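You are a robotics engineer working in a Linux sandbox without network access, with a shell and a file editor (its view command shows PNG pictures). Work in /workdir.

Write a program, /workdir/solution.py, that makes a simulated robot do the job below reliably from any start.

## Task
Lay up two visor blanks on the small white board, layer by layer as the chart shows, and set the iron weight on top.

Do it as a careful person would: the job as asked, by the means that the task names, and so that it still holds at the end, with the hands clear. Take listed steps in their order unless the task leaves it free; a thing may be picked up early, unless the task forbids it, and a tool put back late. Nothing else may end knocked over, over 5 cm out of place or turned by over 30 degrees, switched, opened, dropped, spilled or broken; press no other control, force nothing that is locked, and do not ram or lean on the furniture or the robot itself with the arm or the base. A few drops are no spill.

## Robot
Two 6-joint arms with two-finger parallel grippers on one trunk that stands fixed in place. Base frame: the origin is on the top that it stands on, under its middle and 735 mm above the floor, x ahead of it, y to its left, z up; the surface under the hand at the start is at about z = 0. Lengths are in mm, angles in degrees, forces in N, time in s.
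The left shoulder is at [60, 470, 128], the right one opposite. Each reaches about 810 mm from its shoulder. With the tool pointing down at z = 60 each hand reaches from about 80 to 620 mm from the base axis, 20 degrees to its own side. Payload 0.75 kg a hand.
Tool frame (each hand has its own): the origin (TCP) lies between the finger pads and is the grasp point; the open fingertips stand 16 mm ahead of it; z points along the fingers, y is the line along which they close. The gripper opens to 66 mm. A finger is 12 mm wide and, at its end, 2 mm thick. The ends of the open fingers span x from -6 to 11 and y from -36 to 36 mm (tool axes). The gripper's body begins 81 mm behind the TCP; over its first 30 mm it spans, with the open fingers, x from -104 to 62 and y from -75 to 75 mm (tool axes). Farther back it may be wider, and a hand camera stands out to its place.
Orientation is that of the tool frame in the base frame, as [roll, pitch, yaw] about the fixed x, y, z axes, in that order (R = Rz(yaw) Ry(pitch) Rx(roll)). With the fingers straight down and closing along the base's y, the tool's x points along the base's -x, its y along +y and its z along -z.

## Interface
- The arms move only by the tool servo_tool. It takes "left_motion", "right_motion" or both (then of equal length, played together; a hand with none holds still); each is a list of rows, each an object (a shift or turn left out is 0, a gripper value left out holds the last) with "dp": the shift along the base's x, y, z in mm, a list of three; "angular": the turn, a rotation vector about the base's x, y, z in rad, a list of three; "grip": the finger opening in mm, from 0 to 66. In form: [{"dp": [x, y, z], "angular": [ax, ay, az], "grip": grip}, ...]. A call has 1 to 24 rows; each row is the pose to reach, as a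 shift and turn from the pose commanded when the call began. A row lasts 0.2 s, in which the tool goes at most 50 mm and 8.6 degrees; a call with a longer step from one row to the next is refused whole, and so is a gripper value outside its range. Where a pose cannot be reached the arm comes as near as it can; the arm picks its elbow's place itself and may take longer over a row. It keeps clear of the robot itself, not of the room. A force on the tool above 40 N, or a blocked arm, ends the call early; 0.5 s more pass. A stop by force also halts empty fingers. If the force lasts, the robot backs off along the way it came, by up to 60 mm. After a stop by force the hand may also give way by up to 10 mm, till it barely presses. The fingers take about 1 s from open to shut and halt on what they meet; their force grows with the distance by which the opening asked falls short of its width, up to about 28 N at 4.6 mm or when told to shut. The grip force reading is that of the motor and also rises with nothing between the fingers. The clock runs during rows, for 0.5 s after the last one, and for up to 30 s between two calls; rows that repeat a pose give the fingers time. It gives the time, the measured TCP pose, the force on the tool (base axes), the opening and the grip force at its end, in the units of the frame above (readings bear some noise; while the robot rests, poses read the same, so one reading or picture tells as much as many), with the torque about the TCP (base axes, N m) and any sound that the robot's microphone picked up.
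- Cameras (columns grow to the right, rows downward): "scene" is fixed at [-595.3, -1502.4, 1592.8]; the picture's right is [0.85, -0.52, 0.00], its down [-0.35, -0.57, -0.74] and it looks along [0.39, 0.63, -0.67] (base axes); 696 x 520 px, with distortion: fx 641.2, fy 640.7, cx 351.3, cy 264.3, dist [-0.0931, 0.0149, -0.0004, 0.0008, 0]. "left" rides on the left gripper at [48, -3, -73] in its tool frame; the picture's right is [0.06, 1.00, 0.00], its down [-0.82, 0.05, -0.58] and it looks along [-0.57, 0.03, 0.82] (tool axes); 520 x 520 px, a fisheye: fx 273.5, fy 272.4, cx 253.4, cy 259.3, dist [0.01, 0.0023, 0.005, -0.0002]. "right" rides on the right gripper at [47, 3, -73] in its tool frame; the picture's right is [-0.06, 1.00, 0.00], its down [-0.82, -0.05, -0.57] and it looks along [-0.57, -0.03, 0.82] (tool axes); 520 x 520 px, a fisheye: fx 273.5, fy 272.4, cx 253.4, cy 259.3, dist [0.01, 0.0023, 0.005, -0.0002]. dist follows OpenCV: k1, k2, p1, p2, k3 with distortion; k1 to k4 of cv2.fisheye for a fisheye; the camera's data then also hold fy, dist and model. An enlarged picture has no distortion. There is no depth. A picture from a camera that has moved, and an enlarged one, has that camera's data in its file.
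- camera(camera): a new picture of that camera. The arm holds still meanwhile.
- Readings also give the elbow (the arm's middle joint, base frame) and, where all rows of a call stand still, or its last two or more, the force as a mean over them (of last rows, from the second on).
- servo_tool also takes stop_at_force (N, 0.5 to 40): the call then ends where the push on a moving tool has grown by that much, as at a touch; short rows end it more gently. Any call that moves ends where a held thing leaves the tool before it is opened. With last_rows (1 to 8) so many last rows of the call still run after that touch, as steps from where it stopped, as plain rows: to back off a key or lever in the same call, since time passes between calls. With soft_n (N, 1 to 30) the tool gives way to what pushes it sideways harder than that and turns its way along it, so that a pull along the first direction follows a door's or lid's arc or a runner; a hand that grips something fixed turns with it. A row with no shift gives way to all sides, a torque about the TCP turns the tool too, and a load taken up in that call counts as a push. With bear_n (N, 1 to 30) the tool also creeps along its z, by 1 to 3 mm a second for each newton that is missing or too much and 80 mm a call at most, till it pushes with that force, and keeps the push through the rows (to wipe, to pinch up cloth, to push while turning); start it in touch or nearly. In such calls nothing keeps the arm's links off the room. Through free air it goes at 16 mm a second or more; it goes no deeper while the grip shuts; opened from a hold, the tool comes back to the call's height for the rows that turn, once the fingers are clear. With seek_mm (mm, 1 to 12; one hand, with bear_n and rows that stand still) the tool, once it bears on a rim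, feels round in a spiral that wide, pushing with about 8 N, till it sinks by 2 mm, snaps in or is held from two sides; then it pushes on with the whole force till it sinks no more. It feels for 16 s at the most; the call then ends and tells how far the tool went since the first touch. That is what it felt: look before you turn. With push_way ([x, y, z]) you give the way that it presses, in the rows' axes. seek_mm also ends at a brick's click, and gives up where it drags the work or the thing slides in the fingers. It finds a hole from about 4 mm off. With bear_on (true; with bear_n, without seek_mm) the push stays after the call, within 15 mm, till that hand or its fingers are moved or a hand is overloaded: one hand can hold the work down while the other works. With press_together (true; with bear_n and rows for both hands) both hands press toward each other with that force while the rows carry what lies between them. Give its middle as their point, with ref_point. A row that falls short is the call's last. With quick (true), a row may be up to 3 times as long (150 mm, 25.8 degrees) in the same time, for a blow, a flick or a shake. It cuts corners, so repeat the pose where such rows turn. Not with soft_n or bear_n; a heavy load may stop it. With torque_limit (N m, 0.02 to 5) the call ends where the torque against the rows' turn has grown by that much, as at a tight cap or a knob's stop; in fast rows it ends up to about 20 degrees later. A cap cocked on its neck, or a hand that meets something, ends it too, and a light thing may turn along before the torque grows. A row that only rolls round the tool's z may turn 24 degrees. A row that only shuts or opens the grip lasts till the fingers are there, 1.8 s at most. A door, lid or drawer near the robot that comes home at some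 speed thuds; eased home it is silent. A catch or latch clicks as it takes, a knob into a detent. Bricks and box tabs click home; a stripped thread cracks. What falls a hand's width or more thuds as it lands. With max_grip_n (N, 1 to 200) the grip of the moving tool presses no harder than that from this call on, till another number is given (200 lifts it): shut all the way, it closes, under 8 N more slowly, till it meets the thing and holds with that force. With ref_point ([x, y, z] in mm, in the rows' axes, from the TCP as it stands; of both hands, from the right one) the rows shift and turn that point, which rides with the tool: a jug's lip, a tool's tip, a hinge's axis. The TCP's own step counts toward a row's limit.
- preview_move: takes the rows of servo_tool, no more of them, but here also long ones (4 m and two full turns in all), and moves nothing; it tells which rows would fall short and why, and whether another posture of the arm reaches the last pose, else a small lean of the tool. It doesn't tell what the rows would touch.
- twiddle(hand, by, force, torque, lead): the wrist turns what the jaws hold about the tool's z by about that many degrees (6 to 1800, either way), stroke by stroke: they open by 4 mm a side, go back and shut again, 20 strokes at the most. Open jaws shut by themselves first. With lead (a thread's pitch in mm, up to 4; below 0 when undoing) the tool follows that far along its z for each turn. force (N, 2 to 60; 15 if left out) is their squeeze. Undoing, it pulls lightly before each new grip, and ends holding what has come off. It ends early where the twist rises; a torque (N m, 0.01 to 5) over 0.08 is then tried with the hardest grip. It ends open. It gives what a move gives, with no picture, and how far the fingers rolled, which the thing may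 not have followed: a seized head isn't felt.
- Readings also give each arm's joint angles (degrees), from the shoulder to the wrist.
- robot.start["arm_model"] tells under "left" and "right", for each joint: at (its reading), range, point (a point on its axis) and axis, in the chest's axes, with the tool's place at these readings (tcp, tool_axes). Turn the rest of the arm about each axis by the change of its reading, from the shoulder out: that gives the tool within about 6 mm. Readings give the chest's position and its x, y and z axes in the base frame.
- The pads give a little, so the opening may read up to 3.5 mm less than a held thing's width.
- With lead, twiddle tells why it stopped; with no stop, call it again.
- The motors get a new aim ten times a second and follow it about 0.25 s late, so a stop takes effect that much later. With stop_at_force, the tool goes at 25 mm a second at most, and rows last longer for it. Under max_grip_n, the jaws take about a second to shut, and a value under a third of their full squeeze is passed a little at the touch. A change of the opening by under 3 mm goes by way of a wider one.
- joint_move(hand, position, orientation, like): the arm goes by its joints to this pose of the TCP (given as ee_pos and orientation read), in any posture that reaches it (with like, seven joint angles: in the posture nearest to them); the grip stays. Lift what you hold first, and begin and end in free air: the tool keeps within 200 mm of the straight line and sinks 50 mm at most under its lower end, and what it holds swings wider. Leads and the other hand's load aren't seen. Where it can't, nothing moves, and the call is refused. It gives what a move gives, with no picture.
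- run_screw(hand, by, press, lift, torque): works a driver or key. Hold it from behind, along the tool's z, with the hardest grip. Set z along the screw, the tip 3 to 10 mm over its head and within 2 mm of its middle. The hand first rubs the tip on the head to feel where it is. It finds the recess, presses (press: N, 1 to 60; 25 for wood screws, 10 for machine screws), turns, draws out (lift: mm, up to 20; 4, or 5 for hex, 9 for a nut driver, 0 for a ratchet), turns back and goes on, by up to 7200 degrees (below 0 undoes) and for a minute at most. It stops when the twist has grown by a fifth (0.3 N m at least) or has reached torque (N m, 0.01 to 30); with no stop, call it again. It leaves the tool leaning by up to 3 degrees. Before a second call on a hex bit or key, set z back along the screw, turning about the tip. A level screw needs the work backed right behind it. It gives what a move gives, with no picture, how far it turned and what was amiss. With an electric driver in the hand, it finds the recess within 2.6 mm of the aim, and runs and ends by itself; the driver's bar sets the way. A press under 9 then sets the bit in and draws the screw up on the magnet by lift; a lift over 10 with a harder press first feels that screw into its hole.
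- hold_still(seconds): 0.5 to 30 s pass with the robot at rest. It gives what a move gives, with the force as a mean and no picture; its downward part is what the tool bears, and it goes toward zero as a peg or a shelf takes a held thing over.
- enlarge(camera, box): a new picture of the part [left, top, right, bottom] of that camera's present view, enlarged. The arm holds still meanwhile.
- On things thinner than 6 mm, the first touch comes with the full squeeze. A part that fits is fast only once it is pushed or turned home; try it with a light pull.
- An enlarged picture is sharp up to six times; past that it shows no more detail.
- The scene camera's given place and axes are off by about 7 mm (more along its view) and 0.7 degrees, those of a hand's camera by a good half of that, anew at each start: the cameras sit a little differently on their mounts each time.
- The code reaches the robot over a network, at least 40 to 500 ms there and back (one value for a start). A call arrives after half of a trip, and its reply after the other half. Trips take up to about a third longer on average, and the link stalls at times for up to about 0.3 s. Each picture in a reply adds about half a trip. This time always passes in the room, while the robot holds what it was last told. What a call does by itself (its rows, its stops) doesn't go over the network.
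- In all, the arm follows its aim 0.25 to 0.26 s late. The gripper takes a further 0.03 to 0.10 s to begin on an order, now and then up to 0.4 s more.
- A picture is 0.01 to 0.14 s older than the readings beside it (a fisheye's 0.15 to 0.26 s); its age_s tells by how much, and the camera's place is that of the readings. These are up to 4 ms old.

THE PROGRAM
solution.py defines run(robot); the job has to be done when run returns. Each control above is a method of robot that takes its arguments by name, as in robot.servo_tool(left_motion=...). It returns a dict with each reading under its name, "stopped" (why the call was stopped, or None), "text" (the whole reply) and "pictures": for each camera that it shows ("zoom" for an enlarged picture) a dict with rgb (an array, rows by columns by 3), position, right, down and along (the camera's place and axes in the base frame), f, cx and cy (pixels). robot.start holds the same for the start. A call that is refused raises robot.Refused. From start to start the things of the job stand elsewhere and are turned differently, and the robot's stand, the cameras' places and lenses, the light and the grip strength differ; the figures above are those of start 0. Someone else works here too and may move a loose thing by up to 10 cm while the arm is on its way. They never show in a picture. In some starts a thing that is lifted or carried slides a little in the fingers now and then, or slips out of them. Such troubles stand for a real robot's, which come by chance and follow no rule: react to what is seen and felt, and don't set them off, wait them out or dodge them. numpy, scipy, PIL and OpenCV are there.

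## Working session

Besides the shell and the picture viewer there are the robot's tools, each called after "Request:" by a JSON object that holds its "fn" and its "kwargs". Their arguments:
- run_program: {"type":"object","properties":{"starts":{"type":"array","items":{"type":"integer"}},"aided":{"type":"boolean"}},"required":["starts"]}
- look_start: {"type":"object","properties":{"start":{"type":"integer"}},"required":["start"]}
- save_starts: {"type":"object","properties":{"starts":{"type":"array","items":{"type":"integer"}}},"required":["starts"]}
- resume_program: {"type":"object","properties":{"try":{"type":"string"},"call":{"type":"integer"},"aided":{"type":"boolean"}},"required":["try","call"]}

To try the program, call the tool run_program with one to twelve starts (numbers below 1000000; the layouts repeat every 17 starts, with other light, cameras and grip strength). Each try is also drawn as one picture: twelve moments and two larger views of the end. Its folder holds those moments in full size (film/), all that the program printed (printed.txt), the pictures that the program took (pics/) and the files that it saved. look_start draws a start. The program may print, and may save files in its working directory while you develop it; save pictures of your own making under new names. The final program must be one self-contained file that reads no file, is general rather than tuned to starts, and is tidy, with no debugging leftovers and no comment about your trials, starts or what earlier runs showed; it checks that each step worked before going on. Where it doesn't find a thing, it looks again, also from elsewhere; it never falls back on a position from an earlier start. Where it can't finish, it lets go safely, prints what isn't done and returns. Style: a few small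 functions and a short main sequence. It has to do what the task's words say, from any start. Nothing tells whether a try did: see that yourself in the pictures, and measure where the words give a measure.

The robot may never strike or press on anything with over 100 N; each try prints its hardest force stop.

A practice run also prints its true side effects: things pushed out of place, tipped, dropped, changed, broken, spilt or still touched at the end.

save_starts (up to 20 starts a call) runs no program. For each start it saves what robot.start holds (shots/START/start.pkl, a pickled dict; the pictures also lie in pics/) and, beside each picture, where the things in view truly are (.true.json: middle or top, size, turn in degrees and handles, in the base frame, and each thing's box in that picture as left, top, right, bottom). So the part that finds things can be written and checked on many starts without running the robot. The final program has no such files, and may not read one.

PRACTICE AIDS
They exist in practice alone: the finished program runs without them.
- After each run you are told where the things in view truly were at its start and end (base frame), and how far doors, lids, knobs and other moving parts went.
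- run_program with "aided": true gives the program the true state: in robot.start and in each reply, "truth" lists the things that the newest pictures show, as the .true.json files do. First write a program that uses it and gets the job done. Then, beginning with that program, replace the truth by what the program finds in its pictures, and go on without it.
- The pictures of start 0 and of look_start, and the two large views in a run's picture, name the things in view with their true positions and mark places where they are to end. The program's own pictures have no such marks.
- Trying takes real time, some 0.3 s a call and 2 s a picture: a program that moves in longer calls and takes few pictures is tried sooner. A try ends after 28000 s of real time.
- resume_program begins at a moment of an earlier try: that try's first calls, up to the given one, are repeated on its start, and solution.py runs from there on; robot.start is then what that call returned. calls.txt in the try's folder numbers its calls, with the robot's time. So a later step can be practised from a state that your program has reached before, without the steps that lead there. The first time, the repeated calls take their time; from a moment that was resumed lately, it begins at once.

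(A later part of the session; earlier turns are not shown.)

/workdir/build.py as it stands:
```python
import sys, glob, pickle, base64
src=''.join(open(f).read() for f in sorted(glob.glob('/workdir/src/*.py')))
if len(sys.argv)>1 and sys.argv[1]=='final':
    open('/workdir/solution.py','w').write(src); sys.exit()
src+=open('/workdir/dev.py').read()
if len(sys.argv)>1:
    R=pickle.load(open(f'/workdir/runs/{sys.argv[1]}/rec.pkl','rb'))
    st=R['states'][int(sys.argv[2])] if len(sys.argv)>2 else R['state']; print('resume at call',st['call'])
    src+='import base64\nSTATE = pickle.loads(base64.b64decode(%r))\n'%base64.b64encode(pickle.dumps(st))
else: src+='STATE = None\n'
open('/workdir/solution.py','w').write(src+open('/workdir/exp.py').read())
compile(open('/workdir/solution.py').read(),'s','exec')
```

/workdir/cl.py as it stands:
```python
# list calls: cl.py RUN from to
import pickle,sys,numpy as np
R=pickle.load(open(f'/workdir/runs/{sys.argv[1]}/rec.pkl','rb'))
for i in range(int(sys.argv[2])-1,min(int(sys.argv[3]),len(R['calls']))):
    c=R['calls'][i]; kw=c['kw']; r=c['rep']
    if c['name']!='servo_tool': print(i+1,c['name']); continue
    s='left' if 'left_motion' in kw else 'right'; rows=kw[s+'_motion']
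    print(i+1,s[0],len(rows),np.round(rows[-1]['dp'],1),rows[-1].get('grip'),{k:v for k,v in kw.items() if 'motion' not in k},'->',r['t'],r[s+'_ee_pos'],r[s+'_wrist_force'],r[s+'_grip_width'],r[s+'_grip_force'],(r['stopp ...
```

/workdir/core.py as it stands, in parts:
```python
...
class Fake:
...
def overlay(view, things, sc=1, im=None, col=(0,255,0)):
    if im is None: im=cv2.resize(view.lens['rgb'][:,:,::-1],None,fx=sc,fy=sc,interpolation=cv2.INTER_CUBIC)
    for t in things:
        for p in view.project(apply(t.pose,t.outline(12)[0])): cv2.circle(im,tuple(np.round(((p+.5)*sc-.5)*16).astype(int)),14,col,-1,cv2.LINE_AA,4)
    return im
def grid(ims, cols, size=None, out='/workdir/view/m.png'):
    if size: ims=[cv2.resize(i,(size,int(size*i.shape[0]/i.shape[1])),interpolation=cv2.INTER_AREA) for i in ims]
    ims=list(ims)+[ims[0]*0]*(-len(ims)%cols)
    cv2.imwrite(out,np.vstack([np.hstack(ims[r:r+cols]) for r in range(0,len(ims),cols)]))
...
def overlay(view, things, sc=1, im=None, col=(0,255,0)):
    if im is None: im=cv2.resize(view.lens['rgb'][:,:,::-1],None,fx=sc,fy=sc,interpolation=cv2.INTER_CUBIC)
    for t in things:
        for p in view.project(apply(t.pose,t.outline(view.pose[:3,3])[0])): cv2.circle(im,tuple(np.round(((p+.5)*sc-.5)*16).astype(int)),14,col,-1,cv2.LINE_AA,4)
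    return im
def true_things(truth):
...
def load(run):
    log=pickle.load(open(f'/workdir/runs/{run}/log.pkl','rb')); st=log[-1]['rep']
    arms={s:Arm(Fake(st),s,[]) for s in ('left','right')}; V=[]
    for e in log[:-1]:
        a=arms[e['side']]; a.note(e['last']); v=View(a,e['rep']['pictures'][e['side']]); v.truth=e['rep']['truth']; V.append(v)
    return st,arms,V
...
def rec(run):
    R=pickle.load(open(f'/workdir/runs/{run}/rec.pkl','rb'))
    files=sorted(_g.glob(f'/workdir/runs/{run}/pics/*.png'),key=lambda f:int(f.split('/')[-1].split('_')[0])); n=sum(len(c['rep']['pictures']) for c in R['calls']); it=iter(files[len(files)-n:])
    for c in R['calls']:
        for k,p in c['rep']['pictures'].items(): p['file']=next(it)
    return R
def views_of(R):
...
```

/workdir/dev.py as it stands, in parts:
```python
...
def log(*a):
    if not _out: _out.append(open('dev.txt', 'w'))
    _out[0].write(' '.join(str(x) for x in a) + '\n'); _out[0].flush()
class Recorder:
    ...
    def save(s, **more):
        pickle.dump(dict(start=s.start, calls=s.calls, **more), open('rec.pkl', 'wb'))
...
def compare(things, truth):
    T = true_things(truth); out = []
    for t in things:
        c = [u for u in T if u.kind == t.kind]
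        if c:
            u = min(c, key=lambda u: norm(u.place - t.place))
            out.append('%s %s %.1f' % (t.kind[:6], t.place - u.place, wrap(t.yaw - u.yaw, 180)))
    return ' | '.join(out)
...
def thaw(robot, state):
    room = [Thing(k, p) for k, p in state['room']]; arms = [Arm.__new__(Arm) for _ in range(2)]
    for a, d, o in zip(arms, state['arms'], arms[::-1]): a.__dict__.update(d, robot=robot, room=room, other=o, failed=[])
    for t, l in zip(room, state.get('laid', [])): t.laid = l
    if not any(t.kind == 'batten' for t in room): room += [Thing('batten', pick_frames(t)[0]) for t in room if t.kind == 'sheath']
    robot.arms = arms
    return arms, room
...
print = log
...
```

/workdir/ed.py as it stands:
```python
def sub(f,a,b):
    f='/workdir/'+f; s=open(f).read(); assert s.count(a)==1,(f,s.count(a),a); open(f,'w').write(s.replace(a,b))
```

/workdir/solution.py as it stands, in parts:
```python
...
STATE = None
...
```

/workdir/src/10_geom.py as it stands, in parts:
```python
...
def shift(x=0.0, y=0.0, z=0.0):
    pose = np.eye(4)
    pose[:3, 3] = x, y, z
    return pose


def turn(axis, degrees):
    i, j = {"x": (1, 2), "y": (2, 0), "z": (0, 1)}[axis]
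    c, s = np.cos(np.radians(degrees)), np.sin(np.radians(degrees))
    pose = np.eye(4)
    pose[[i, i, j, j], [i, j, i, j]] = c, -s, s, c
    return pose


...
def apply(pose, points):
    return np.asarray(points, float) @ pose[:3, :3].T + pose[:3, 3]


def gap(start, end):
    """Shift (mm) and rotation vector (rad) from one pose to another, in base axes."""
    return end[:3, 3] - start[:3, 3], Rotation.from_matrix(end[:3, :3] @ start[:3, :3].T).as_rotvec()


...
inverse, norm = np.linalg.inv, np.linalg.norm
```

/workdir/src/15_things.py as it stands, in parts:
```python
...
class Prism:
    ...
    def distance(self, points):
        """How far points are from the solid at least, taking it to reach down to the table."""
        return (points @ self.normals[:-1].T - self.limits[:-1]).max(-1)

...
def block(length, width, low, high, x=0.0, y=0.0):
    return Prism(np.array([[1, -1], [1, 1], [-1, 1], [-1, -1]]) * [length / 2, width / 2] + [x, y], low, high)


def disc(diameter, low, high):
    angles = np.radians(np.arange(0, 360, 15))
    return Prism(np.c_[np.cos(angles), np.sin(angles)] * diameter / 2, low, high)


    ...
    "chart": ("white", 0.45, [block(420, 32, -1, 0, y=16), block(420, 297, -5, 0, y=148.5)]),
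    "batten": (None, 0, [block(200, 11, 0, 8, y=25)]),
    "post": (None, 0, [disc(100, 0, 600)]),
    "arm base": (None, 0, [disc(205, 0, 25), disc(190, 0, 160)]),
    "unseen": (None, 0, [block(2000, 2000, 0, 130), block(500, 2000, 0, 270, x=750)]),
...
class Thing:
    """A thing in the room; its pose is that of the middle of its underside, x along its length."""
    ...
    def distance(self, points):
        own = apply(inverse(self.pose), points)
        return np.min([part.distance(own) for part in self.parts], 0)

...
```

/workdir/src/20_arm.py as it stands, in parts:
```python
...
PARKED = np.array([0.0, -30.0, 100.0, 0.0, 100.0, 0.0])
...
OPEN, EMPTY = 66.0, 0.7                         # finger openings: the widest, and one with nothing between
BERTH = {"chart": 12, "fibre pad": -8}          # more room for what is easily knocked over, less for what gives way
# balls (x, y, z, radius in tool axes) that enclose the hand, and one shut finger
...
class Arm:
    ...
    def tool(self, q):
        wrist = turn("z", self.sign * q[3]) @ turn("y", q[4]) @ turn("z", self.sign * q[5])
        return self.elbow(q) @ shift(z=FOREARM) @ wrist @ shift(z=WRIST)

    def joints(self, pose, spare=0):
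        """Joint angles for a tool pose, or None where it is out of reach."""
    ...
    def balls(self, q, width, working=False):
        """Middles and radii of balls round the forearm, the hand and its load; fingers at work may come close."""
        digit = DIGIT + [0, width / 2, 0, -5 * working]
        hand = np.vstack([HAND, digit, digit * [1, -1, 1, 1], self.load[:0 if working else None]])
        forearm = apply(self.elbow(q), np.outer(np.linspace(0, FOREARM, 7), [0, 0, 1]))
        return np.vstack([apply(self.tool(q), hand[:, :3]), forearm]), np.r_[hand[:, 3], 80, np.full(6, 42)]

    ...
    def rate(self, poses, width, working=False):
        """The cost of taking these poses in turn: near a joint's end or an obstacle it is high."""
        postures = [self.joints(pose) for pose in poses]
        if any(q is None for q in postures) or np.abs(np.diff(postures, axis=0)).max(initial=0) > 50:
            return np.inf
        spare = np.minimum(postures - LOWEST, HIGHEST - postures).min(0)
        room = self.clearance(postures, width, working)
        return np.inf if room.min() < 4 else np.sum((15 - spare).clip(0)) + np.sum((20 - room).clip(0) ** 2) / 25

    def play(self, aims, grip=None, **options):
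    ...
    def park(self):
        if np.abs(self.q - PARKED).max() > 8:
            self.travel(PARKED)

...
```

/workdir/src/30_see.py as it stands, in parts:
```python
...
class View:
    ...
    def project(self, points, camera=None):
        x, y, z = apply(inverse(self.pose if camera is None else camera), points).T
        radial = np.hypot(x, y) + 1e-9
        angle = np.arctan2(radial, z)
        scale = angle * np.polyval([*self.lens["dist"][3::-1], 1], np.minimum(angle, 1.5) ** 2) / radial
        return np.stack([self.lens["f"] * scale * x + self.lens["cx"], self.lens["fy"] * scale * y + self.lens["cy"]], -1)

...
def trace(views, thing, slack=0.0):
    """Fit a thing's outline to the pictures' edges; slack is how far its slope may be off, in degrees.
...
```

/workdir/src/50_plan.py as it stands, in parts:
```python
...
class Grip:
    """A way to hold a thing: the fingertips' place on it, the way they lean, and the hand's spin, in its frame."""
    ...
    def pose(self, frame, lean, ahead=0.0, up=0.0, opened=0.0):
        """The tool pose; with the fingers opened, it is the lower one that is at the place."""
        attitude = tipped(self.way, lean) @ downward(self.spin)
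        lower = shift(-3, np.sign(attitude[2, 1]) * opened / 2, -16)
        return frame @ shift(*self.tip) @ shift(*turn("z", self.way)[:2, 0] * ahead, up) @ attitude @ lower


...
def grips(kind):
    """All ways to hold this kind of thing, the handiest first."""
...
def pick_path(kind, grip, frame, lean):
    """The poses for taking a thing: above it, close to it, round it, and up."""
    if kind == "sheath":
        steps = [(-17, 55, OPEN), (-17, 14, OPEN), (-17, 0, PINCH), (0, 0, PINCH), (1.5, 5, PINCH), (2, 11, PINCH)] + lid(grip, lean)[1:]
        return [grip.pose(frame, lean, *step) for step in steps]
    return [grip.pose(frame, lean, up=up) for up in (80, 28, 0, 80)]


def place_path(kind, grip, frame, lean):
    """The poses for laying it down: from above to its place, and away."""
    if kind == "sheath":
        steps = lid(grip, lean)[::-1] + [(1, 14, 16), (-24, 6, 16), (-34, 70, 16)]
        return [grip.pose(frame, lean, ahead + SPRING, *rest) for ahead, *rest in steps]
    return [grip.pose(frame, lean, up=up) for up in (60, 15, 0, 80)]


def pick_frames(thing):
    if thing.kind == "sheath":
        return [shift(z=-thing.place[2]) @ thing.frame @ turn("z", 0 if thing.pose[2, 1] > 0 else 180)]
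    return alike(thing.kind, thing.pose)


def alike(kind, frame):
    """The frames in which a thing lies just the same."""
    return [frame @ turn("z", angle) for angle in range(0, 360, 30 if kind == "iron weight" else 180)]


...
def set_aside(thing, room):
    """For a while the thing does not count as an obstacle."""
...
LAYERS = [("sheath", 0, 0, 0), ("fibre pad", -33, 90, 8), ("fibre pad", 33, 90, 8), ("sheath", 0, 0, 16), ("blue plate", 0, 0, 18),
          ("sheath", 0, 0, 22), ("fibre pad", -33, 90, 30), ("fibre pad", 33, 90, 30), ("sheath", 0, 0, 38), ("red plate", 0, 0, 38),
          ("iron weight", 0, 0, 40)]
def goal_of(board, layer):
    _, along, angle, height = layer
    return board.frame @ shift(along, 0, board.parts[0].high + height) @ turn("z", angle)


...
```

```bash
cd /workdir; sed -i "s/line+=' f'+re.search(r' (\\\\d\\\\.\\\\d\\\\d) moved',l).group(1)\[1:\]/line+=' f'+re.search(r' (\\\\d\\\\.\\\\d\\\\d) moved',l).group(1).lstrip('0')/" sm.py; sed -n '/LAYER 10/,$p' runs/026_start13/dev.txt | cut -c1-170; python3 cl.py 026_start13 334 343; python3 cl.py 026_start13 372 378; head -1 runs/026_start7/dev.txt; python3 - <<'E'
import pickle
R=pickle.load(open('/workdir/runs/026_start4/rec.pkl','rb'))
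for i in (295,303,358): print(R['calls'][i-1]['rep']['text'][:900]); print()
E
grep -A30 "LAYER 10" runs/026_start4/dev.txt | grep TAKE
```

```text
LAYER 10
TAKE iron weight right [ 258. -480.    0.] (0, 0, 24.0) 0 0 0
   fit 333 iron weight 0.88 moved [-0.6 -2.2] 3.2 err iron w [ 2.4  3.8 -0. ] 70.2
   down 338 tip [ 256.9 -482.4   24.6] w 56.2 [-3.1, -0.3, 1.4] 0.1 
   shut 339 tip [ 255.7 -482.4   23.9] w 21.5 [-3.5, -1.8, 5.3] 33.3 
   !! call 341 stopped in row 1 (right hand): the held thing left the tool; the commanded pose is now the measured one t: 810.9
Trying again: the right hand holds nothing
   fit 346 iron weight 0.75 moved [ -0.8 -13.3] -5.2 err iron w [ 3.   2.9 -0. ] 54.9
   SEEN [-359.6 -273.3  -56. ] -64.0 TRUE off goal [-363.5 -272.   -56. ] yaw 61.0 tilt 0.0
TAKE iron weight right [ 260.  -494.1   -0. ] (0, 0, 24.0) 0 180 0
   fit 350 iron weight 0.21 moved [-13.9  -1.4] 0.0 err iron w [40.1 50.  -0. ] 54.9
Trying again: the iron weight has been moved
   fit 355 iron weight 0.00 moved [0. 0.] -0.0 err iron w [54.  50.9 -0. ] 54.9
   fit 359 iron weight 0.92 moved [-160.6   13.5] 22.2 err iron w [-106.    70.2    8.4] 77.1
   SEEN [-417.7 -123.   -47.6] -41.8 TRUE off goal [-429.9 -249.5  -56. ] yaw 61.0 tilt 0.0
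No way to move the iron weight
   fit 362 iron weight 0.08 moved [ -0.3 -12.1] -0.0 err iron w [-102.1   58.7    8.3] 77.1
   fit 366 iron weight 0.87 moved [  79.5 -100.6] -29.9 err iron w [ 2.9  3.  -2.5] 47.2
   SEEN [-425.9 -250.6  -58.5] -71.8 TRUE off goal [-429.9 -249.5  -56. ] yaw 61.0 tilt 0.0
TAKE iron weight right [ 208.9 -542.    -2.5] (0, 0, 25.0) 0 180 10
   fit 370 iron weight 0.71 moved [0.7 1.7] -0.1 err iron w [ 3.8  4.6 -2.5] 47.1
   down 373 tip [ 209.6 -540.6   21.9] w 55.9 [0.6, 1.2, -7.0] 0.1 
   shut 374 tip [ 210.7 -541.9   24. ] w 21.5 [-2.0, -0.2, -0.6] 33.8 
   !! call 376 stopped in row 1 (right hand): the held thing left the tool; the commanded pose is now the measured one t: 879.8
Trying again: the right hand holds nothing
   fit 381 iron weight 0.79 moved [6.9 8.6] -11.6 err iron w [ 2.4  3.2 -2.7] 28.5
   SEEN [-412.8 -257.8  -58.7] -83.4 TRUE off goal [-416.7 -257.2  -56. ] yaw 68.0 tilt 0.0
TAKE iron weight right [ 221.4 -533.8   -2.7] (0, 0, 25.0) 0 0 10
   fit 385 iron weight 0.93 moved [0.9 0.4] -0.0 err iron w [ 3.3  3.2 -2.7] 28.5
   down 386 tip [ 223.  -533.8   22. ] w 56.0 [-0.9, -1.3, 5.5] 0.0 
   shut 387 tip [ 223.3 -533.5   23.4] w 21.3 [-6.1, 1.1, 18.6] 33.1 
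   up 388 tip [ 224.5 -535.1   99.6] w 21.3 [0.3, -1.7, -11.5] 32.6 
   still 392 white board 34 40
   set 394 tip [188.5 -48.2  81.3] w 21.3 [0.3, 1.2, 1.3] 33.0 
   fit 398 iron weight 0.92 moved [ 1.2 -3.9] -2.7 err iron w [0.9 3.  8. ] -32.7
   SEEN [ 1.2 -3.9 -0. ] -2.7 TRUE off goal [-1.8 -4.5 -8. ] yaw 30.0 tilt 0.0
DONE
334 r 8 [ -0.1  -5.1 -28.7] 56.0 {} -> 800.8 [259.1, -488.6, 40.3] [0.5, 1.4, 5.0] 56.2 0.0 
335 r 1 [1.7 3.8 8.1] None {} -> 801.9 [259.2, -486.1, 43.9] [7.8, -0.3, -3.2] 56.2 0.1 
336 r 1 [-2.2 -2.2 -9.2] None {} -> 802.7 [258.1, -487.6, 39.5] [-0.3, 0.4, 4.4] 56.2 0.1 
337 r 1 [3.5 0.9 8.8] None {} -> 803.7 [259.1, -487.2, 41.9] [4.4, -1.4, -4.6] 56.2 0.0 
338 r 1 [-3.5  0.4 -5.9] None {} -> 804.5 [257.9, -487.2, 41.8] [-3.1, -0.3, 1.4] 56.2 0.1 
339 r 7 [0. 0. 0.] 0.0 {'max_grip_n': 200} -> 807.2 [256.9, -487.2, 41.1] [-3.5, -1.8, 5.3] 21.5 33.3 
340 r 11 [ 4.8 -0.8 90.4] None {} -> 810.1 [259.6, -487.0, 123.3] [1.8, 0.2, -6.9] 0.0 26.0 
341 r 4 [0. 0. 0.] 0.0 {} -> 810.9 [259.8, -487.1, 123.8] [-2.5, -0.8, 0.1] 0.0 25.6 stopped in row 1 (right hand): the held 
342 r 7 [0. 0. 0.] 22.0 {'max_grip_n': 200} -> 813.2 [259.8, -487.4, 123.8] [-1.0, 0.3, -0.5] 22.0 0.1 
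343 r 4 [ 0.5 -0.4 25.9] None {} -> 814.6 [259.5, -487.3, 143.0] [2.1, -0.1, -6.1] 22.0 0.0 
372 r 1 [ 1.  -3.8  1.5] None {} -> 872.8 [207.0, -549.5, 38.1] [-4.1, 3.1, 1.2] 55.9 0.1 
373 r 1 [ 3.2 -1.6  4.8] None {} -> 873.6 [206.9, -549.6, 38.5] [0.6, 1.2, -7.0] 55.9 0.1 
374 r 7 [0. 0. 0.] 0.0 {'max_grip_n': 200} -> 876.3 [208.0, -550.7, 40.5] [-2.0, -0.2, -0.6] 21.5 33.8 
375 r 10 [-0.   0.2 82.2] None {} -> 879.0 [208.8, -550.9, 119.4] [1.4, -0.9, -6.8] 0.0 25.5 
376 r 4 [0. 0. 0.] 0.0 {} -> 879.8 [209.5, -550.9, 120.3] [-1.1, 0.9, 0.3] 0.0 25.7 stopped in row 1 (right hand): the held 
377 r 7 [0. 0. 0.] 22.0 {'max_grip_n': 200} -> 882.3 [209.4, -550.9, 120.3] [1.2, -0.4, -0.7] 22.0 0.1 
378 r 4 [ 1.5 -4.9 24.9] None {} -> 883.9 [210.5, -554.1, 139.0] [1.6, 0.2, -5.8] 22.0 0.2 
72 white  [1.3 3.1 0. ] 0.5 | sheath [0.2 3.5 0.8] 0.5 | sheath [0.  6.2 0.2] 0.6 | sheath [-1.3  2.8  1.2] 0.9 | sheath [-2.9  4.6  1.6] 0.6 | blue p [5.6 3.1 0. ] 1.0 | red pl [8.1 5.9 0. ] 0.3 | fibre  [3.5 8.  0. ] 0.0 | fibre  [0. 6. 0.] -5.0 | fibre  [4.5 7.  0. ] 5.0 | fibre  [3.8 5.  0. ] 5.0 | iron w [11.  7.  0.] -53.0 | chart [3.6 5.  0. ] 1.0
t: 677.0
left_ee_pos: [281.6, 470.9, 321.1]
left_orientation: [179.4, 9.7, 178.6]
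left_wrist_force: [1.9, -0.8, 2.4]
left_moment: [0.0, -0.01, -0.02]
left_grip_width: 65.7
left_grip_force: 0.1
left_joint angles: [0.0, -29.3, 0.0, 100.0, -0.3, 99.7, -1.4]
left_elbow: [-34.9, 470.1, 419.1]
right_ee_pos: [148.3, -350.9, 95.5]
right_orientation: [-177.8, -39.2, -177.2]
right_wrist_force: [0.4, 0.5, 4.3]
right_moment: [-0.14, 0.17, 0.07]
right_grip_width: 65.9
right_grip_force: 0.1
right_joint angles: [31.8, -8.5, 0.0, 136.2, 15.9, 88.8, 22.6]
right_elbow: [72.1, -462.0, 434.2]
right hand out of reach, approached as far as the arm can: row 3 (row 3: the arm would meet the robot's body; short by 5.0 mm and 0.0 degrees)
right joints allow a turn about the tool's z of: [150.0, 0.0]
chest position: [-0.0, -0.0, 128.1]
chest axes: [[1.0, 0.0, 0.0], [0.0, 1.0, 0.0], [0.0, 0.0, 1.0]]

t: 693.7
left_ee_pos: [280.9, 471.1, 321.7]
left_orientation: [179.4, 9.8, 178.6]
left_wrist_force: [1.7, -1.0, 0.0]
left_moment: [0.04, -0.02, 0.0]
left_grip_width: 65.7
left_grip_force: 0.0
left_joint angles: [0.0, -29.5, 0.0, 100.0, -0.3, 99.7, -1.4]
left_elbow: [-36.0, 469.9, 418.1]
right_ee_pos: [149.9, -352.0, 97.0]
right_orientation: [-177.7, -39.3, -178.9]
right_wrist_force: [1.3, -1.4, 4.2]
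right_moment: [-0.11, 0.19, 0.07]
right_grip_width: 65.9
right_grip_force: 0.0
right_joint angles: [30.7, -8.8, 0.0, 136.2, 16.2, 89.1, 23.1]
right_elbow: [71.1, -462.9, 434.1]
right hand out of reach, approached as far as the arm can: row 3 (row 3: the arm would meet the robot's body; short by 7.0 mm and 0.0 degrees)
right joints allow a turn about the tool's z of: [150.0, -10.0]
chest position: [-0.0, -0.0, 128.1]
chest axes: [[1.0, 0.0, 0.0], [0.0, 1.0, 0.0], [0.0, 0.0, 1.0]]

t: 823.8
left_ee_pos: [279.9, 471.0, 322.7]
left_orientation: [179.4, 10.1, 178.6]
left_wrist_force: [-0.2, 0.5, -0.6]
left_moment: [-0.02, -0.03, -0.01]
left_grip_width: 65.7
left_grip_force: 0.1
left_joint angles: [0.0, -29.8, 0.0, 100.0, -0.3, 99.7, -1.4]
left_elbow: [-37.1, 470.2, 418.0]
right_ee_pos: [144.2, -355.0, 103.6]
right_orientation: [177.6, 38.8, -4.7]
right_wrist_force: [1.1, -0.6, 4.1]
right_moment: [-0.15, 0.17, 0.09]
right_grip_width: 65.9
right_grip_force: 0.1
right_joint angles: [28.4, -12.4, 0.0, 137.9, 17.8, 89.5, -153.6]
right_elbow: [55.0, -473.1, 434.1]
right hand out of reach, approached as far as the arm can: row 3 (row 3: the arm would meet the robot's body; short by 11.0 mm and 0.0 degrees)
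right joints allow a turn about the tool's z of: [130.0, 0.0]
chest position: [-0.0, -0.0, 128.1]
chest axes: [[1.0, 0.0, 0.0], [0.0, 1.0, 0.0], [0.0, 0.0, 1.0]]

TAKE iron weight right [ 134. -340.    0.] (0, 0, 28.0) 0 0 -40
TAKE iron weight right [ 135.8 -342.    -0. ] (0, 0, 28.0) 0 180 40
TAKE iron weight right [ 135.6 -342.2   -0. ] (0, 0, 28.0) 0 0 40
TAKE iron weight right [ 135.4 -343.9    0. ] (0, 0, 28.0) 0 180 -40
TAKE iron weight right [ 136.  -343.2    0. ] (0, 0, 28.0) 0 0 -40
TAKE iron weight right [ 135.6 -341.8    0. ] (0, 0, 28.0) 0 180 40
```

```bash
cd /workdir; cat > exp.py <<'E'
import re
def run(robot):
    robot = Recorder(robot); out = []
    try:
        arms, room = thaw(robot, STATE); L, R = arms
        for a in arms: a.park()
        def test(pose, width):
            path = [shift(z=u) @ pose for u in (120, 80, 40, 0)]
            qs = [R.joints(p) for p in path]
            if any(q is None for q in qs): return None
            aims = np.vstack([np.linspace(R.aim, qs[0], 9)[1:], qs[1:]]); start = R.tool(R.aim)
            rows = [dict(zip(("dp", "angular"), (part.tolist() for part in gap(start, R.tool(q)))), grip=width) for q in aims]
            text = robot.preview_move(right_motion=rows)['text']
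            out.append((pose, width, qs, text)); return text
        for r in (120, 135, 147, 160, 180):
            for ang in (0, 60):
                P = R.shoulder * [1, 1, 0] + apply(turn('z', ang), [r, 0, 0])
                for lean, way in ((0, 0), (20, 180), (40, 180), (20, 90), (40, 120)):
                    for spin in (0, 90):
                        g = Grip(0, (0, 0, 24), ang + way, ang + spin, (), 56)
                        test(g.pose(shift(*P), lean), 56); 
                        if out: out[-1] = out[-1][:4] + (out[-1][4:] or ((r, ang, lean, way, spin),))
        log(out[0][3]); log(out[-1][3])
    except Exception:
        log(traceback.format_exc())
    robot.save(out=out)
E
python3 build.py 026_start4 10
```

```text
resume at call 291
```

```bash
cd /workdir; python3 build.py 011_start3
```

```text
resume at call 74
```

Request:
{"fn": "resume_program", "kwargs": {"try": "011_start3", "call": 74, "aided": true}}

```text
start 3: the program ran to its end; ended at 213 s after 100 calls; force stops 0; side effects: none; picture: runs/027_start3/film.png
truly, at the start (base frame, mm): sheath piece middle [255.0, 195.0, 7.0], its own corners [[305.0, 126.0, 12.0], [305.0, 265.0, 12.0], [207.0, 266.0, 1.0], [206.0, 124.0, 1.0]], 100% lying open; sheath piece middle [255.0, 365.0, 7.0], its own corners [[305.0, 295.0, 12.0], [304.0, 435.0, 12.0], [205.0, 435.0, 1.0], [204.0, 294.0, 1.0]], 100% lying open; sheath piece middle [395.0, 195.0, 7.0], its own corners [[445.0, 124.0, 12.0], [443.0, 264.0, 12.0], [346.0, 264.0, 1.0], [346.0, 125.0, 1.0]], 100% lying open; sheath piece middle [395.0, 365.0, 7.0], its own corners [[445.0, 295.0, 12.0], [444.0, 434.0, 12.0], [344.0, 436.0, 1.0], [344.0, 295.0, 1.0]], 100% lying open; fibre pad middle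 [430.0, 60.0, 7.0]; fibre pad middle [430.0, -35.0, 7.0]; fibre pad middle [430.0, -130.0, 7.0]; fibre pad middle [405.0, -226.0, 7.0]; blue parting plate middle [130.0, -252.0, 11.0], turned -55.0 degrees; red press plate middle [463.0, -356.0, 13.0], turned -18.0 degrees; iron weight middle [259.0, -508.0, 23.0], turned -70.0 degrees; small white board middle [193.0, -16.0, 8.0], turned -161.0 degrees; layer chart middle [621.0, -24.0, 133.0], turned -88.0 degrees
truly, at the end (base frame, mm): sheath piece middle [255.0, 195.0, 7.0], its own corners [[305.0, 126.0, 12.0], [305.0, 265.0, 12.0], [207.0, 266.0, 1.0], [206.0, 124.0, 1.0]], 100% lying open; sheath piece middle [255.0, 365.0, 7.0], its own corners [[305.0, 295.0, 12.0], [304.0, 435.0, 12.0], [205.0, 435.0, 1.0], [204.0, 294.0, 1.0]], 100% lying open; sheath piece middle [395.0, 195.0, 7.0], its own corners [[445.0, 124.0, 12.0], [443.0, 264.0, 12.0], [346.0, 264.0, 1.0], [346.0, 125.0, 1.0]], 100% lying open; sheath piece middle [395.0, 365.0, 7.0], its own corners [[445.0, 295.0, 12.0], [444.0, 434.0, 12.0], [344.0, 436.0, 1.0], [344.0, 295.0, 1.0]], 100% lying open; fibre pad middle [430.0, 60.0, 7.0]; fibre pad middle [430.0, -35.0, 7.0]; fibre pad middle [430.0, -130.0, 7.0]; fibre pad middle [405.0, -226.0, 7.0]; blue parting plate middle [130.0, -252.0, 11.0], turned -55.0 degrees; red press plate middle [463.0, -356.0, 13.0], turned -18.0 degrees; iron weight middle [259.0, -508.0, 23.0], turned -70.0 degrees; small white board middle [193.0, -16.0, 8.0], turned -161.0 degrees
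```

```bash
cd /workdir; cut -c1-400 runs/027_start3/dev.txt | grep -v '!!' | head; python3 - <<'E'
import pickle,re
R=pickle.load(open('/workdir/runs/027_start3/rec.pkl','rb'))
line={}
for pose,w,qs,text,key in R['out']:
    m=re.findall(r'row (\d+): ([^;]*); short by ([\d.]+)',text)
    line.setdefault(key[:2],[]).append('%d/%d/%d:%s'%(*key[2:],','.join('%s%s%.0f'%(a,'B' if 'body' in b else '?',float(c)) for a,b,c in m) or 'ok'))
for k,v in line.items(): print(k,*v)
E
```

```text
right hand would fall short: row 11 (row 11: the arm would meet the robot's body; short by 43.0 mm and 0.0 degrees; no clear posture reaches the last pose from here)
every row is in reach
(120, 0) 0/0/0:11B43 0/0/90:10B22 20/180/0:ok 20/180/90:10B11 40/180/0:ok 40/180/90:11B41 20/90/0:10B11 20/90/90:10B25 40/120/0:10B41 40/120/90:10B16
(120, 60) 0/0/0:10B10 0/0/90:10B25 20/180/0:ok 20/180/90:10B12 40/180/0:ok 40/180/90:11B39 20/90/0:10B21 20/90/90:10B25 40/120/0:10B38 40/120/90:10B12
(135, 0) 0/0/0:ok 0/0/90:10B22 20/180/0:ok 20/180/90:10B11 40/180/0:ok 40/180/90:11B40 20/90/0:ok 20/90/90:10B25 40/120/0:ok 40/120/90:10B16
(135, 60) 0/0/0:ok 0/0/90:10B20 20/180/0:ok 20/180/90:10B9 40/180/0:ok 40/180/90:11B39 20/90/0:ok 20/90/90:10B22 40/120/0:ok 40/120/90:10B12
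(147, 0) 0/0/0:ok 0/0/90:10B16 20/180/0:ok 20/180/90:11B13 40/180/0:ok 40/180/90:ok 20/90/0:ok 20/90/90:10B19 40/120/0:ok 40/120/90:11B43
(147, 60) 0/0/0:ok 0/0/90:10B19 20/180/0:ok 20/180/90:11B33 40/180/0:ok 40/180/90:ok 20/90/0:ok 20/90/90:10B21 40/120/0:ok 40/120/90:10B10
(160, 0) 0/0/0:ok 0/0/90:11B29 20/180/0:ok 20/180/90:ok 40/180/0:ok 40/180/90:ok 20/90/0:ok 20/90/90:11B38 40/120/0:ok 40/120/90:ok
(160, 60) 0/0/0:ok 0/0/90:11B32 20/180/0:ok 20/180/90:ok 40/180/0:ok 40/180/90:ok 20/90/0:ok 20/90/90:11B37 40/120/0:ok 40/120/90:ok
(180, 0) 0/0/0:ok 0/0/90:ok 20/180/0:ok 20/180/90:ok 40/180/0:ok 40/180/90:ok 20/90/0:ok 20/90/90:ok 40/120/0:ok 40/120/90:ok
(180, 60) 0/0/0:ok 0/0/90:ok 20/180/0:ok 20/180/90:ok 40/180/0:ok 40/180/90:ok 20/90/0:ok 20/90/90:ok 40/120/0:ok 40/120/90:ok
```

```bash
cd /workdir; cat > t18.py <<'E'
exec(open('/workdir/core.py').read())
import re
R=pickle.load(open('/workdir/runs/027_start3/rec.pkl','rb')); st=pickle.load(open('/workdir/runs/011_start3/rec.pkl','rb'))
st=st['state'] if 'state' in st else st['states'][0]
arms,room=thaw(Fake(None),st); a=arms[1]
data=[]
for pose,w,qs,text,key in R['out']:
    bad='fall short' in text
    m,r=(np.array(p) for p in zip(*(a.balls(q,w,True) for q in qs)))
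    data.append((bad,m,r,key))
for H in (60,70,80,90,110,160):
    out=[]
    for D in (190,200,210,220,230,240,250):
        p=disc(D,0,H); c=np.array([(p.distance(m-a.shoulder*[1,1,0])-r).min() for bad,m,r,k in data]); bad=np.array([d[0] for d in data])
        out.append('D%d miss%d lost%d'%(D,np.sum(bad&(c>=4)),np.sum(~bad&(c<4))))
    print(H,' | '.join(out))
print(sum(d[0] for d in data),len(data))
E
python3 t18.py
```

```text
60 D190 miss30 lost0 | D200 miss26 lost0 | D210 miss24 lost0 | D220 miss18 lost0 | D230 miss14 lost0 | D240 miss8 lost0 | D250 miss2 lost4
70 D190 miss26 lost0 | D200 miss24 lost0 | D210 miss22 lost0 | D220 miss16 lost0 | D230 miss14 lost0 | D240 miss4 lost0 | D250 miss0 lost4
80 D190 miss18 lost0 | D200 miss14 lost0 | D210 miss14 lost0 | D220 miss12 lost0 | D230 miss4 lost4 | D240 miss2 lost4 | D250 miss0 lost10
90 D190 miss10 lost12 | D200 miss6 lost12 | D210 miss6 lost12 | D220 miss4 lost14 | D230 miss0 lost20 | D240 miss0 lost24 | D250 miss0 lost30
110 D190 miss10 lost14 | D200 miss6 lost16 | D210 miss6 lost18 | D220 miss4 lost26 | D230 miss0 lost28 | D240 miss0 lost34 | D250 miss0 lost38
160 D190 miss10 lost14 | D200 miss6 lost16 | D210 miss6 lost18 | D220 miss4 lost26 | D230 miss0 lost28 | D240 miss0 lost34 | D250 miss0 lost38
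38 100
```

```bash
cd /workdir; python3 - <<'E'
from ed import sub
sub('src/15_things.py','[disc(205, 0, 25), disc(190, 0, 160)]','[disc(205, 0, 47), disc(120, 0, 160)]')
sub('src/20_arm.py','''BERTH = {"chart": 12, "fibre pad": -8}          # more room for what is easily knocked over, less for what gives way''','''BERTH = {"chart": 12, "arm base": 25, "fibre pad": -8}    # more room for what must not be met, less for what gives way''')
E
cat > t19.py <<'E'
exec(open('/workdir/core.py').read())
import sys
R=pickle.load(open(f'/workdir/runs/{sys.argv[1]}/rec.pkl','rb')); i=int(sys.argv[2]); arms,room=thaw(Fake(None),R['states'][i])
for a in arms: a.reading=PARKED.copy()
board=[t for t in room if t.kind=='white board'][0]; k=LAYERS[i][0]; goal=goal_of(board,LAYERS[i])
print(compare([t for t in room if not t.laid],R['start']['truth']))
def why(arm,path,w):
    qs=[arm.joints(p) for p in path]
    if any(q is None for q in qs): return 'IK'
    m,r=(np.array(p) for p in zip(*(arm.balls(q,w,True) for q in qs)))
    g=[((t.distance(m)-BERTH.get(t.kind,0)-r).min(),t.kind[:6]) for t in room]+[((m[...,2]-r).min(),'table')]
    return '%.0f %s'%min(g)
for t in [t for t in room if t.kind==k and not t.laid]:
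  with set_aside(t,room):
    for g in grips(k):
        print(g.leans,g.spin,' || '.join(' ; '.join(why(a,pick_path(k,g,f,l),g.width) for f in pick_frames(t)[:2] for l in g.leans)+' -> '+' ; '.join(why(a,place_path(k,g,f,l),g.width) for f in alike(k,goal)[:2] for l in g.leans) for a in arms))
E
python3 t19.py 026_start13 7
```

```text
white  [-0.11  2.7  -0.  ] -0.0 | red pl [2.17 5.17 0.  ] 0.1 | iron w [3. 6. 0.] 67.0 | chart [6. 1. 0.] 0.0 | sheath [-0.22  2.43  2.11] 0.2 | fibre  [0. 4. 0.] 0.0
(0, 0.0) 0 -10 chart ; -10 chart ; 4 batten ; 4 batten -> 7 fibre  ; 7 fibre  ; 7 fibre  ; 7 fibre  || IK ; IK ; IK ; IK -> 7 fibre  ; 7 fibre  ; 7 fibre  ; 7 fibre 
(0, 0.0) 180 4 batten ; 4 batten ; -10 chart ; -10 chart -> 7 fibre  ; 7 fibre  ; 7 fibre  ; 7 fibre  || IK ; IK ; IK ; IK -> 7 fibre  ; 7 fibre  ; 7 fibre  ; 7 fibre 
(10, 5.0) 0 4 batten ; 3 chart ; IK ; 4 batten -> 7 fibre  ; 7 fibre  ; 7 fibre  ; 7 fibre  || IK ; IK ; IK ; IK -> 7 fibre  ; 7 fibre  ; 7 fibre  ; 7 fibre 
(10, 5.0) 180 4 batten ; 4 batten ; IK ; -21 chart -> 7 fibre  ; 7 fibre  ; 7 fibre  ; 7 fibre  || IK ; IK ; IK ; IK -> 7 fibre  ; 7 fibre  ; 7 fibre  ; 7 fibre 
(-10, -5.0) 0 IK ; -21 chart ; 4 batten ; 4 batten -> 7 fibre  ; 7 fibre  ; 7 fibre  ; 7 fibre  || IK ; IK ; IK ; IK -> 7 fibre  ; 7 fibre  ; 7 fibre  ; 7 fibre 
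(-10, -5.0) 180 IK ; 4 batten ; 4 batten ; 3 chart -> 7 fibre  ; 7 fibre  ; 7 fibre  ; 7 fibre  || IK ; IK ; IK ; IK -> 7 fibre  ; 7 fibre  ; 7 fibre  ; 7 fibre 
(20, 10.0) 0 4 batten ; 4 batten ; IK ; IK -> IK ; 7 fibre  ; 7 fibre  ; 7 fibre  || IK ; IK ; IK ; IK -> 7 fibre  ; 7 fibre  ; 7 fibre  ; 7 fibre 
(20, 10.0) 180 4 batten ; 4 batten ; IK ; IK -> IK ; 7 fibre  ; 7 fibre  ; 7 fibre  || IK ; IK ; IK ; IK -> 7 fibre  ; 7 fibre  ; 7 fibre  ; 7 fibre 
(-20, -10.0) 0 IK ; IK ; 4 batten ; 4 batten -> 7 fibre  ; 7 fibre  ; IK ; 7 fibre  || IK ; IK ; IK ; IK -> 7 fibre  ; 7 fibre  ; 7 fibre  ; 7 fibre 
(-20, -10.0) 180 IK ; IK ; 4 batten ; 4 batten -> 7 fibre  ; 7 fibre  ; IK ; 7 fibre  || IK ; IK ; IK ; IK -> 7 fibre  ; 7 fibre  ; 7 fibre  ; 7 fibre 
(30, 15.0) 0 4 batten ; 4 batten ; IK ; IK -> IK ; 7 fibre  ; 7 fibre  ; 7 fibre  || IK ; IK ; IK ; IK -> 7 fibre  ; 7 fibre  ; 7 fibre  ; 7 fibre 
(30, 15.0) 180 4 batten ; 4 batten ; IK ; IK -> IK ; 7 fibre  ; 7 fibre  ; 7 fibre  || IK ; IK ; IK ; IK -> 7 fibre  ; 7 fibre  ; 7 fibre  ; 7 fibre 
(-30, -15.0) 0 IK ; IK ; 4 batten ; 4 batten -> 7 fibre  ; 7 fibre  ; IK ; 7 fibre  || IK ; IK ; IK ; IK -> 7 fibre  ; 7 fibre  ; 7 fibre  ; 7 fibre 
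(-30, -15.0) 180 IK ; IK ; 4 batten ; 4 batten -> 7 fibre  ; 7 fibre  ; IK ; 7 fibre  || IK ; IK ; IK ; IK -> 7 fibre  ; 7 fibre  ; 7 fibre  ; 7 fibre 
(40, 20.0) 0 4 batten ; 4 batten ; IK ; IK -> IK ; IK ; 2 post ; 7 fibre  || 4 batten ; IK ; IK ; IK -> 7 fibre  ; 7 fibre  ; -11 post ; 7 fibre 
(40, 20.0) 180 4 batten ; 4 batten ; IK ; IK -> IK ; IK ; -0 post ; 7 fibre  || 4 batten ; IK ; IK ; IK -> 7 fibre  ; 7 fibre  ; -15 post ; 7 fibre 
(-40, -20.0) 0 IK ; IK ; 4 batten ; 4 batten -> -0 post ; 7 fibre  ; IK ; IK || IK ; IK ; 4 batten ; IK -> -15 post ; 7 fibre  ; 7 fibre  ; 7 fibre 
(-40, -20.0) 180 IK ; IK ; 4 batten ; 4 batten -> 2 post ; 7 fibre  ; IK ; IK || IK ; IK ; 4 batten ; IK -> -11 post ; 7 fibre  ; 7 fibre  ; 7 fibre 
```

```bash
cd /workdir; python3 - <<'E'
from ed import sub
sub('src/15_things.py','block(200, 11, 0, 8, y=25)','block(180, 11, 0, 8, y=25)')
sub('src/20_arm.py','''        return np.inf if room.min() < 4 else np.sum((15 - spare).clip(0)) + np.sum((20 - room).clip(0) ** 2) / 25
''','''        if room.min() < 0:
            return np.inf
        return np.sum((15 - spare).clip(0)) + np.sum((20 - room).clip(0) ** 2) / 25 + 20 * max(4 - room.min(), 0)
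''')
E
cat > t20.py <<'E'
exec(open('/workdir/core.py').read())
import sys,re
for run in sys.argv[1:]:
    R=rec(run); arms,room,V=views_of(R); S=R['states']
    for a,d in zip(arms,S[0]['arms']): a.offset,a.mount=d['offset'],d['mount']
    TB=[t for t in true_things(R['start']['truth']) if t.kind=='white board'][0]
    print(run)
    for i,st in enumerate(S):
        end=S[i+1]['call'] if i+1<len(S) else 9999
        v=[v for v in V if v.call<=end][-1]; k=LAYERS[i][0]
        board=Thing('white board',[p for kk,p in st['room'] if kk=='white board'][0]); tb=Thing('white board',min(alike('white board',TB.pose),key=lambda p:norm(p[:3,0]-board.pose[:3,0])))
        g=goal_of(board,LAYERS[i]); tg=goal_of(tb,LAYERS[i])
        u=min([u for u in true_things(v.truth) if u.kind==k],key=lambda u:norm((u.place-tg[:3,3])*[1,1,8]))
        t,sh,_=trace([v],Thing(k,g)); b2,sb,_=trace([v],board); g2=goal_of(b2,LAYERS[i])
        tr=(inverse(tg)@u.pose)[:2,3]
        print(' ',k[:5],v.arm.side[0],'true',tr.round(),'err old',((inverse(g)@t.pose)[:2,3]-tr).round(),'new',((inverse(g2)@t.pose)[:2,3]-tr).round(),'%.2f'%sb)
E
python3 t20.py 026_start13 026_start7 026_start4 026_start8
```

```text
026_start13
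  sheat l true [-5. -2.] err old [ 0. -1.] new [ 0. -2.] 1.00
  fibre r true [ 2. -0.] err old [-4. -7.] new [-3. -8.] 1.00
  fibre r true [ 0. -3.] err old [ 0. -4.] new [ 1. -4.] 1.00
  sheat l true [-2.  2.] err old [-1. -2.] new [-1. -1.] 1.00
  blue  r true [2. 1.] err old [-1. -1.] new [-0. -0.] 0.80
  sheat l true [-7. -1.] err old [-1. -1.] new [-0. -0.] 0.85
  fibre r true [1. 2.] err old [-3. -8.] new [-2. -9.] 0.86
  fibre l true [2. 1.] err old [ 2. -4.] new [ 3. -4.] 0.89
  sheat l true [-9.  2.] err old [ 2. -1.] new [ 0. -0.] 0.91
  red p r true [1. 2.] err old [ 1. -1.] new [ 1. -0.] 0.91
  iron  r true [ 1. -3.] err old [ 1. -1.] new [-0. -0.] 0.91
026_start7
  sheat l true [-3.  9.] err old [-0.  0.] new [-0. -0.] 1.00
  fibre r true [ 3. -1.] err old [ 3. -3.] new [ 3. -3.] 1.00
  fibre r true [-1. -2.] err old [2. 1.] new [3. 1.] 1.00
  sheat l true [-1.  4.] err old [1. 0.] new [ 1. -0.] 1.00
  blue  r true [1. 1.] err old [0. 0.] new [0. 0.] 0.84
  sheat l true [-0.  6.] err old [ 0. -0.] new [ 0. -0.] 0.82
  fibre l true [-3. -1.] err old [10. -3.] new [10. -4.] 0.85
  fibre l true [ 0. -1.] err old [ 1. -8.] new [ 1. -8.] 0.83
  sheat l true [1. 1.] err old [1. 1.] new [1. 0.] 0.82
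  red p r true [-1. -1.] err old [-1. -1.] new [-1. -0.] 0.92
  iron  r true [ 0. -2.] err old [-1.  1.] new [-1.  1.] 0.87
026_start4
  sheat l true [-4.  2.] err old [2. 1.] new [-0. -0.] 1.00
  fibre l true [-1.  2.] err old [ 9. -8.] new [ 8. -7.] 1.00
  fibre l true [ 1. -1.] err old [0. 0.] new [-0.  1.] 1.00
  sheat l true [1. 1.] err old [1. 1.] new [-1.  0.] 1.00
  blue  l true [-1.  2.] err old [ 1. -0.] new [ 0. -0.] 0.83
  sheat l true [-7. -1.] err old [2. 0.] new [-0. -0.] 0.84
  fibre r true [1. 3.] err old [-8. -4.] new [-6. -4.] 0.72
  fibre l true [1. 0.] err old [-2.  1.] new [-2.  2.] 0.82
  sheat l true [ 0. -2.] err old [1. 1.] new [0. 1.] 0.84
  red p r true [-7. -1.] err old [ 4. -3.] new [-1. -3.] 0.31
  iron  r true [ -92. -528.] err old [ 92. 528.] new [ 81. 602.] 0.82
026_start8
  sheat l true [ 2. -2.] err old [-1. -2.] new [ 0. -2.] 1.00
  fibre l true [ 3. -1.] err old [-5.  2.] new [-5.  1.] 1.00
  fibre l true [1. 0.] err old [-2. -7.] new [-2. -8.] 1.00
  sheat l true [ 1. -0.] err old [-1. -0.] new [ 0. -1.] 1.00
  blue  l true [1. 1.] err old [ 0. -1.] new [ 0. -1.] 0.81
  sheat l true [-1. -7.] err old [-2. -1.] new [ 1. -1.] 0.83
  fibre r true [-2. -1.] err old [-3. 12.] new [-3. 10.] 0.84
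  fibre l true [4. 1.] err old [-12.  -6.] new [-12.  -6.] 0.89
  sheat l true [-5.  2.] err old [ 1. -4.] new [ 1. -3.] 0.91
  red p r true [-3.  2.] err old [ 1. -0.] new [-4. -1.] 0.92
  iron  r true [ 0. -2.] err old [-2.  1.] new [-2.  1.] 0.81
```

```bash
cd /workdir; cat > t21.py <<'E'
exec(open('/workdir/core.py').read())
import sys,re
cases=[]
for run in sys.argv[1:]:
    R=rec(run); arms,room,V=views_of(R); S=R['states']
    for a,d in zip(arms,S[0]['arms']): a.offset,a.mount=d['offset'],d['mount']
    TB=[t for t in true_things(R['start']['truth']) if t.kind=='white board'][0]
    for i,st in enumerate(S[:-1]):
        if LAYERS[i][0]!='fibre pad': continue
        v=[v for v in V if v.call<=S[i+1]['call']][-1]; k=LAYERS[i][0]
        board=Thing('white board',[p for kk,p in S[i+1]['room'] if kk=='white board'][0]); tb=Thing('white board',min(alike('white board',TB.pose),key=lambda p:norm(p[:3,0]-board.pose[:3,0])))
        g=goal_of(board,LAYERS[i]); tg=goal_of(tb,LAYERS[i])
        u=min([u for u in true_things(v.truth) if u.kind==k],key=lambda u:norm((u.place-tg[:3,3])*[1,1,8]))
        v.arm.robot=None; v.cues={}
        cases.append((run,i,v,g,g@inverse(tg)@u.pose))
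pickle.dump([(r,i,dict(v.__dict__,arm=None),dict(v.arm.__dict__,room=None,other=None),g,t) for r,i,v,g,t in cases],open('/workdir/view/pads.pkl','wb'))
ims=[]
for run,i,v,g,t in cases[:16]:
    f,sh,_=trace([v],Thing('fibre pad',g)); im=overlay(v,[f],3); im=overlay(v,[Thing('fibre pad',t)],3,im,(255,0,0))
    c=(v.project(g[None,:3,3])[0]*3).astype(int); ims.append(cv2.getRectSubPix(im,(480,480),tuple(map(float,c))))
grid(ims,4,330)
E
python3 t21.py 026_start8 026_start7 026_start4 026_start13 024_start3 2>&1 | tail -3
```

```text
    self.mount = inverse(self.pose) @ camera_pose(robot.start["pictures"][side])
                                                  ~~~~~~~~~~~~~~~~~~~~~~~^^^^^^
KeyError: 'left'
```

```bash
cd /workdir; python3 t21.py 026_start8 026_start7 026_start4 026_start13 2>&1 | tail -3
```

```text
(no output)
```

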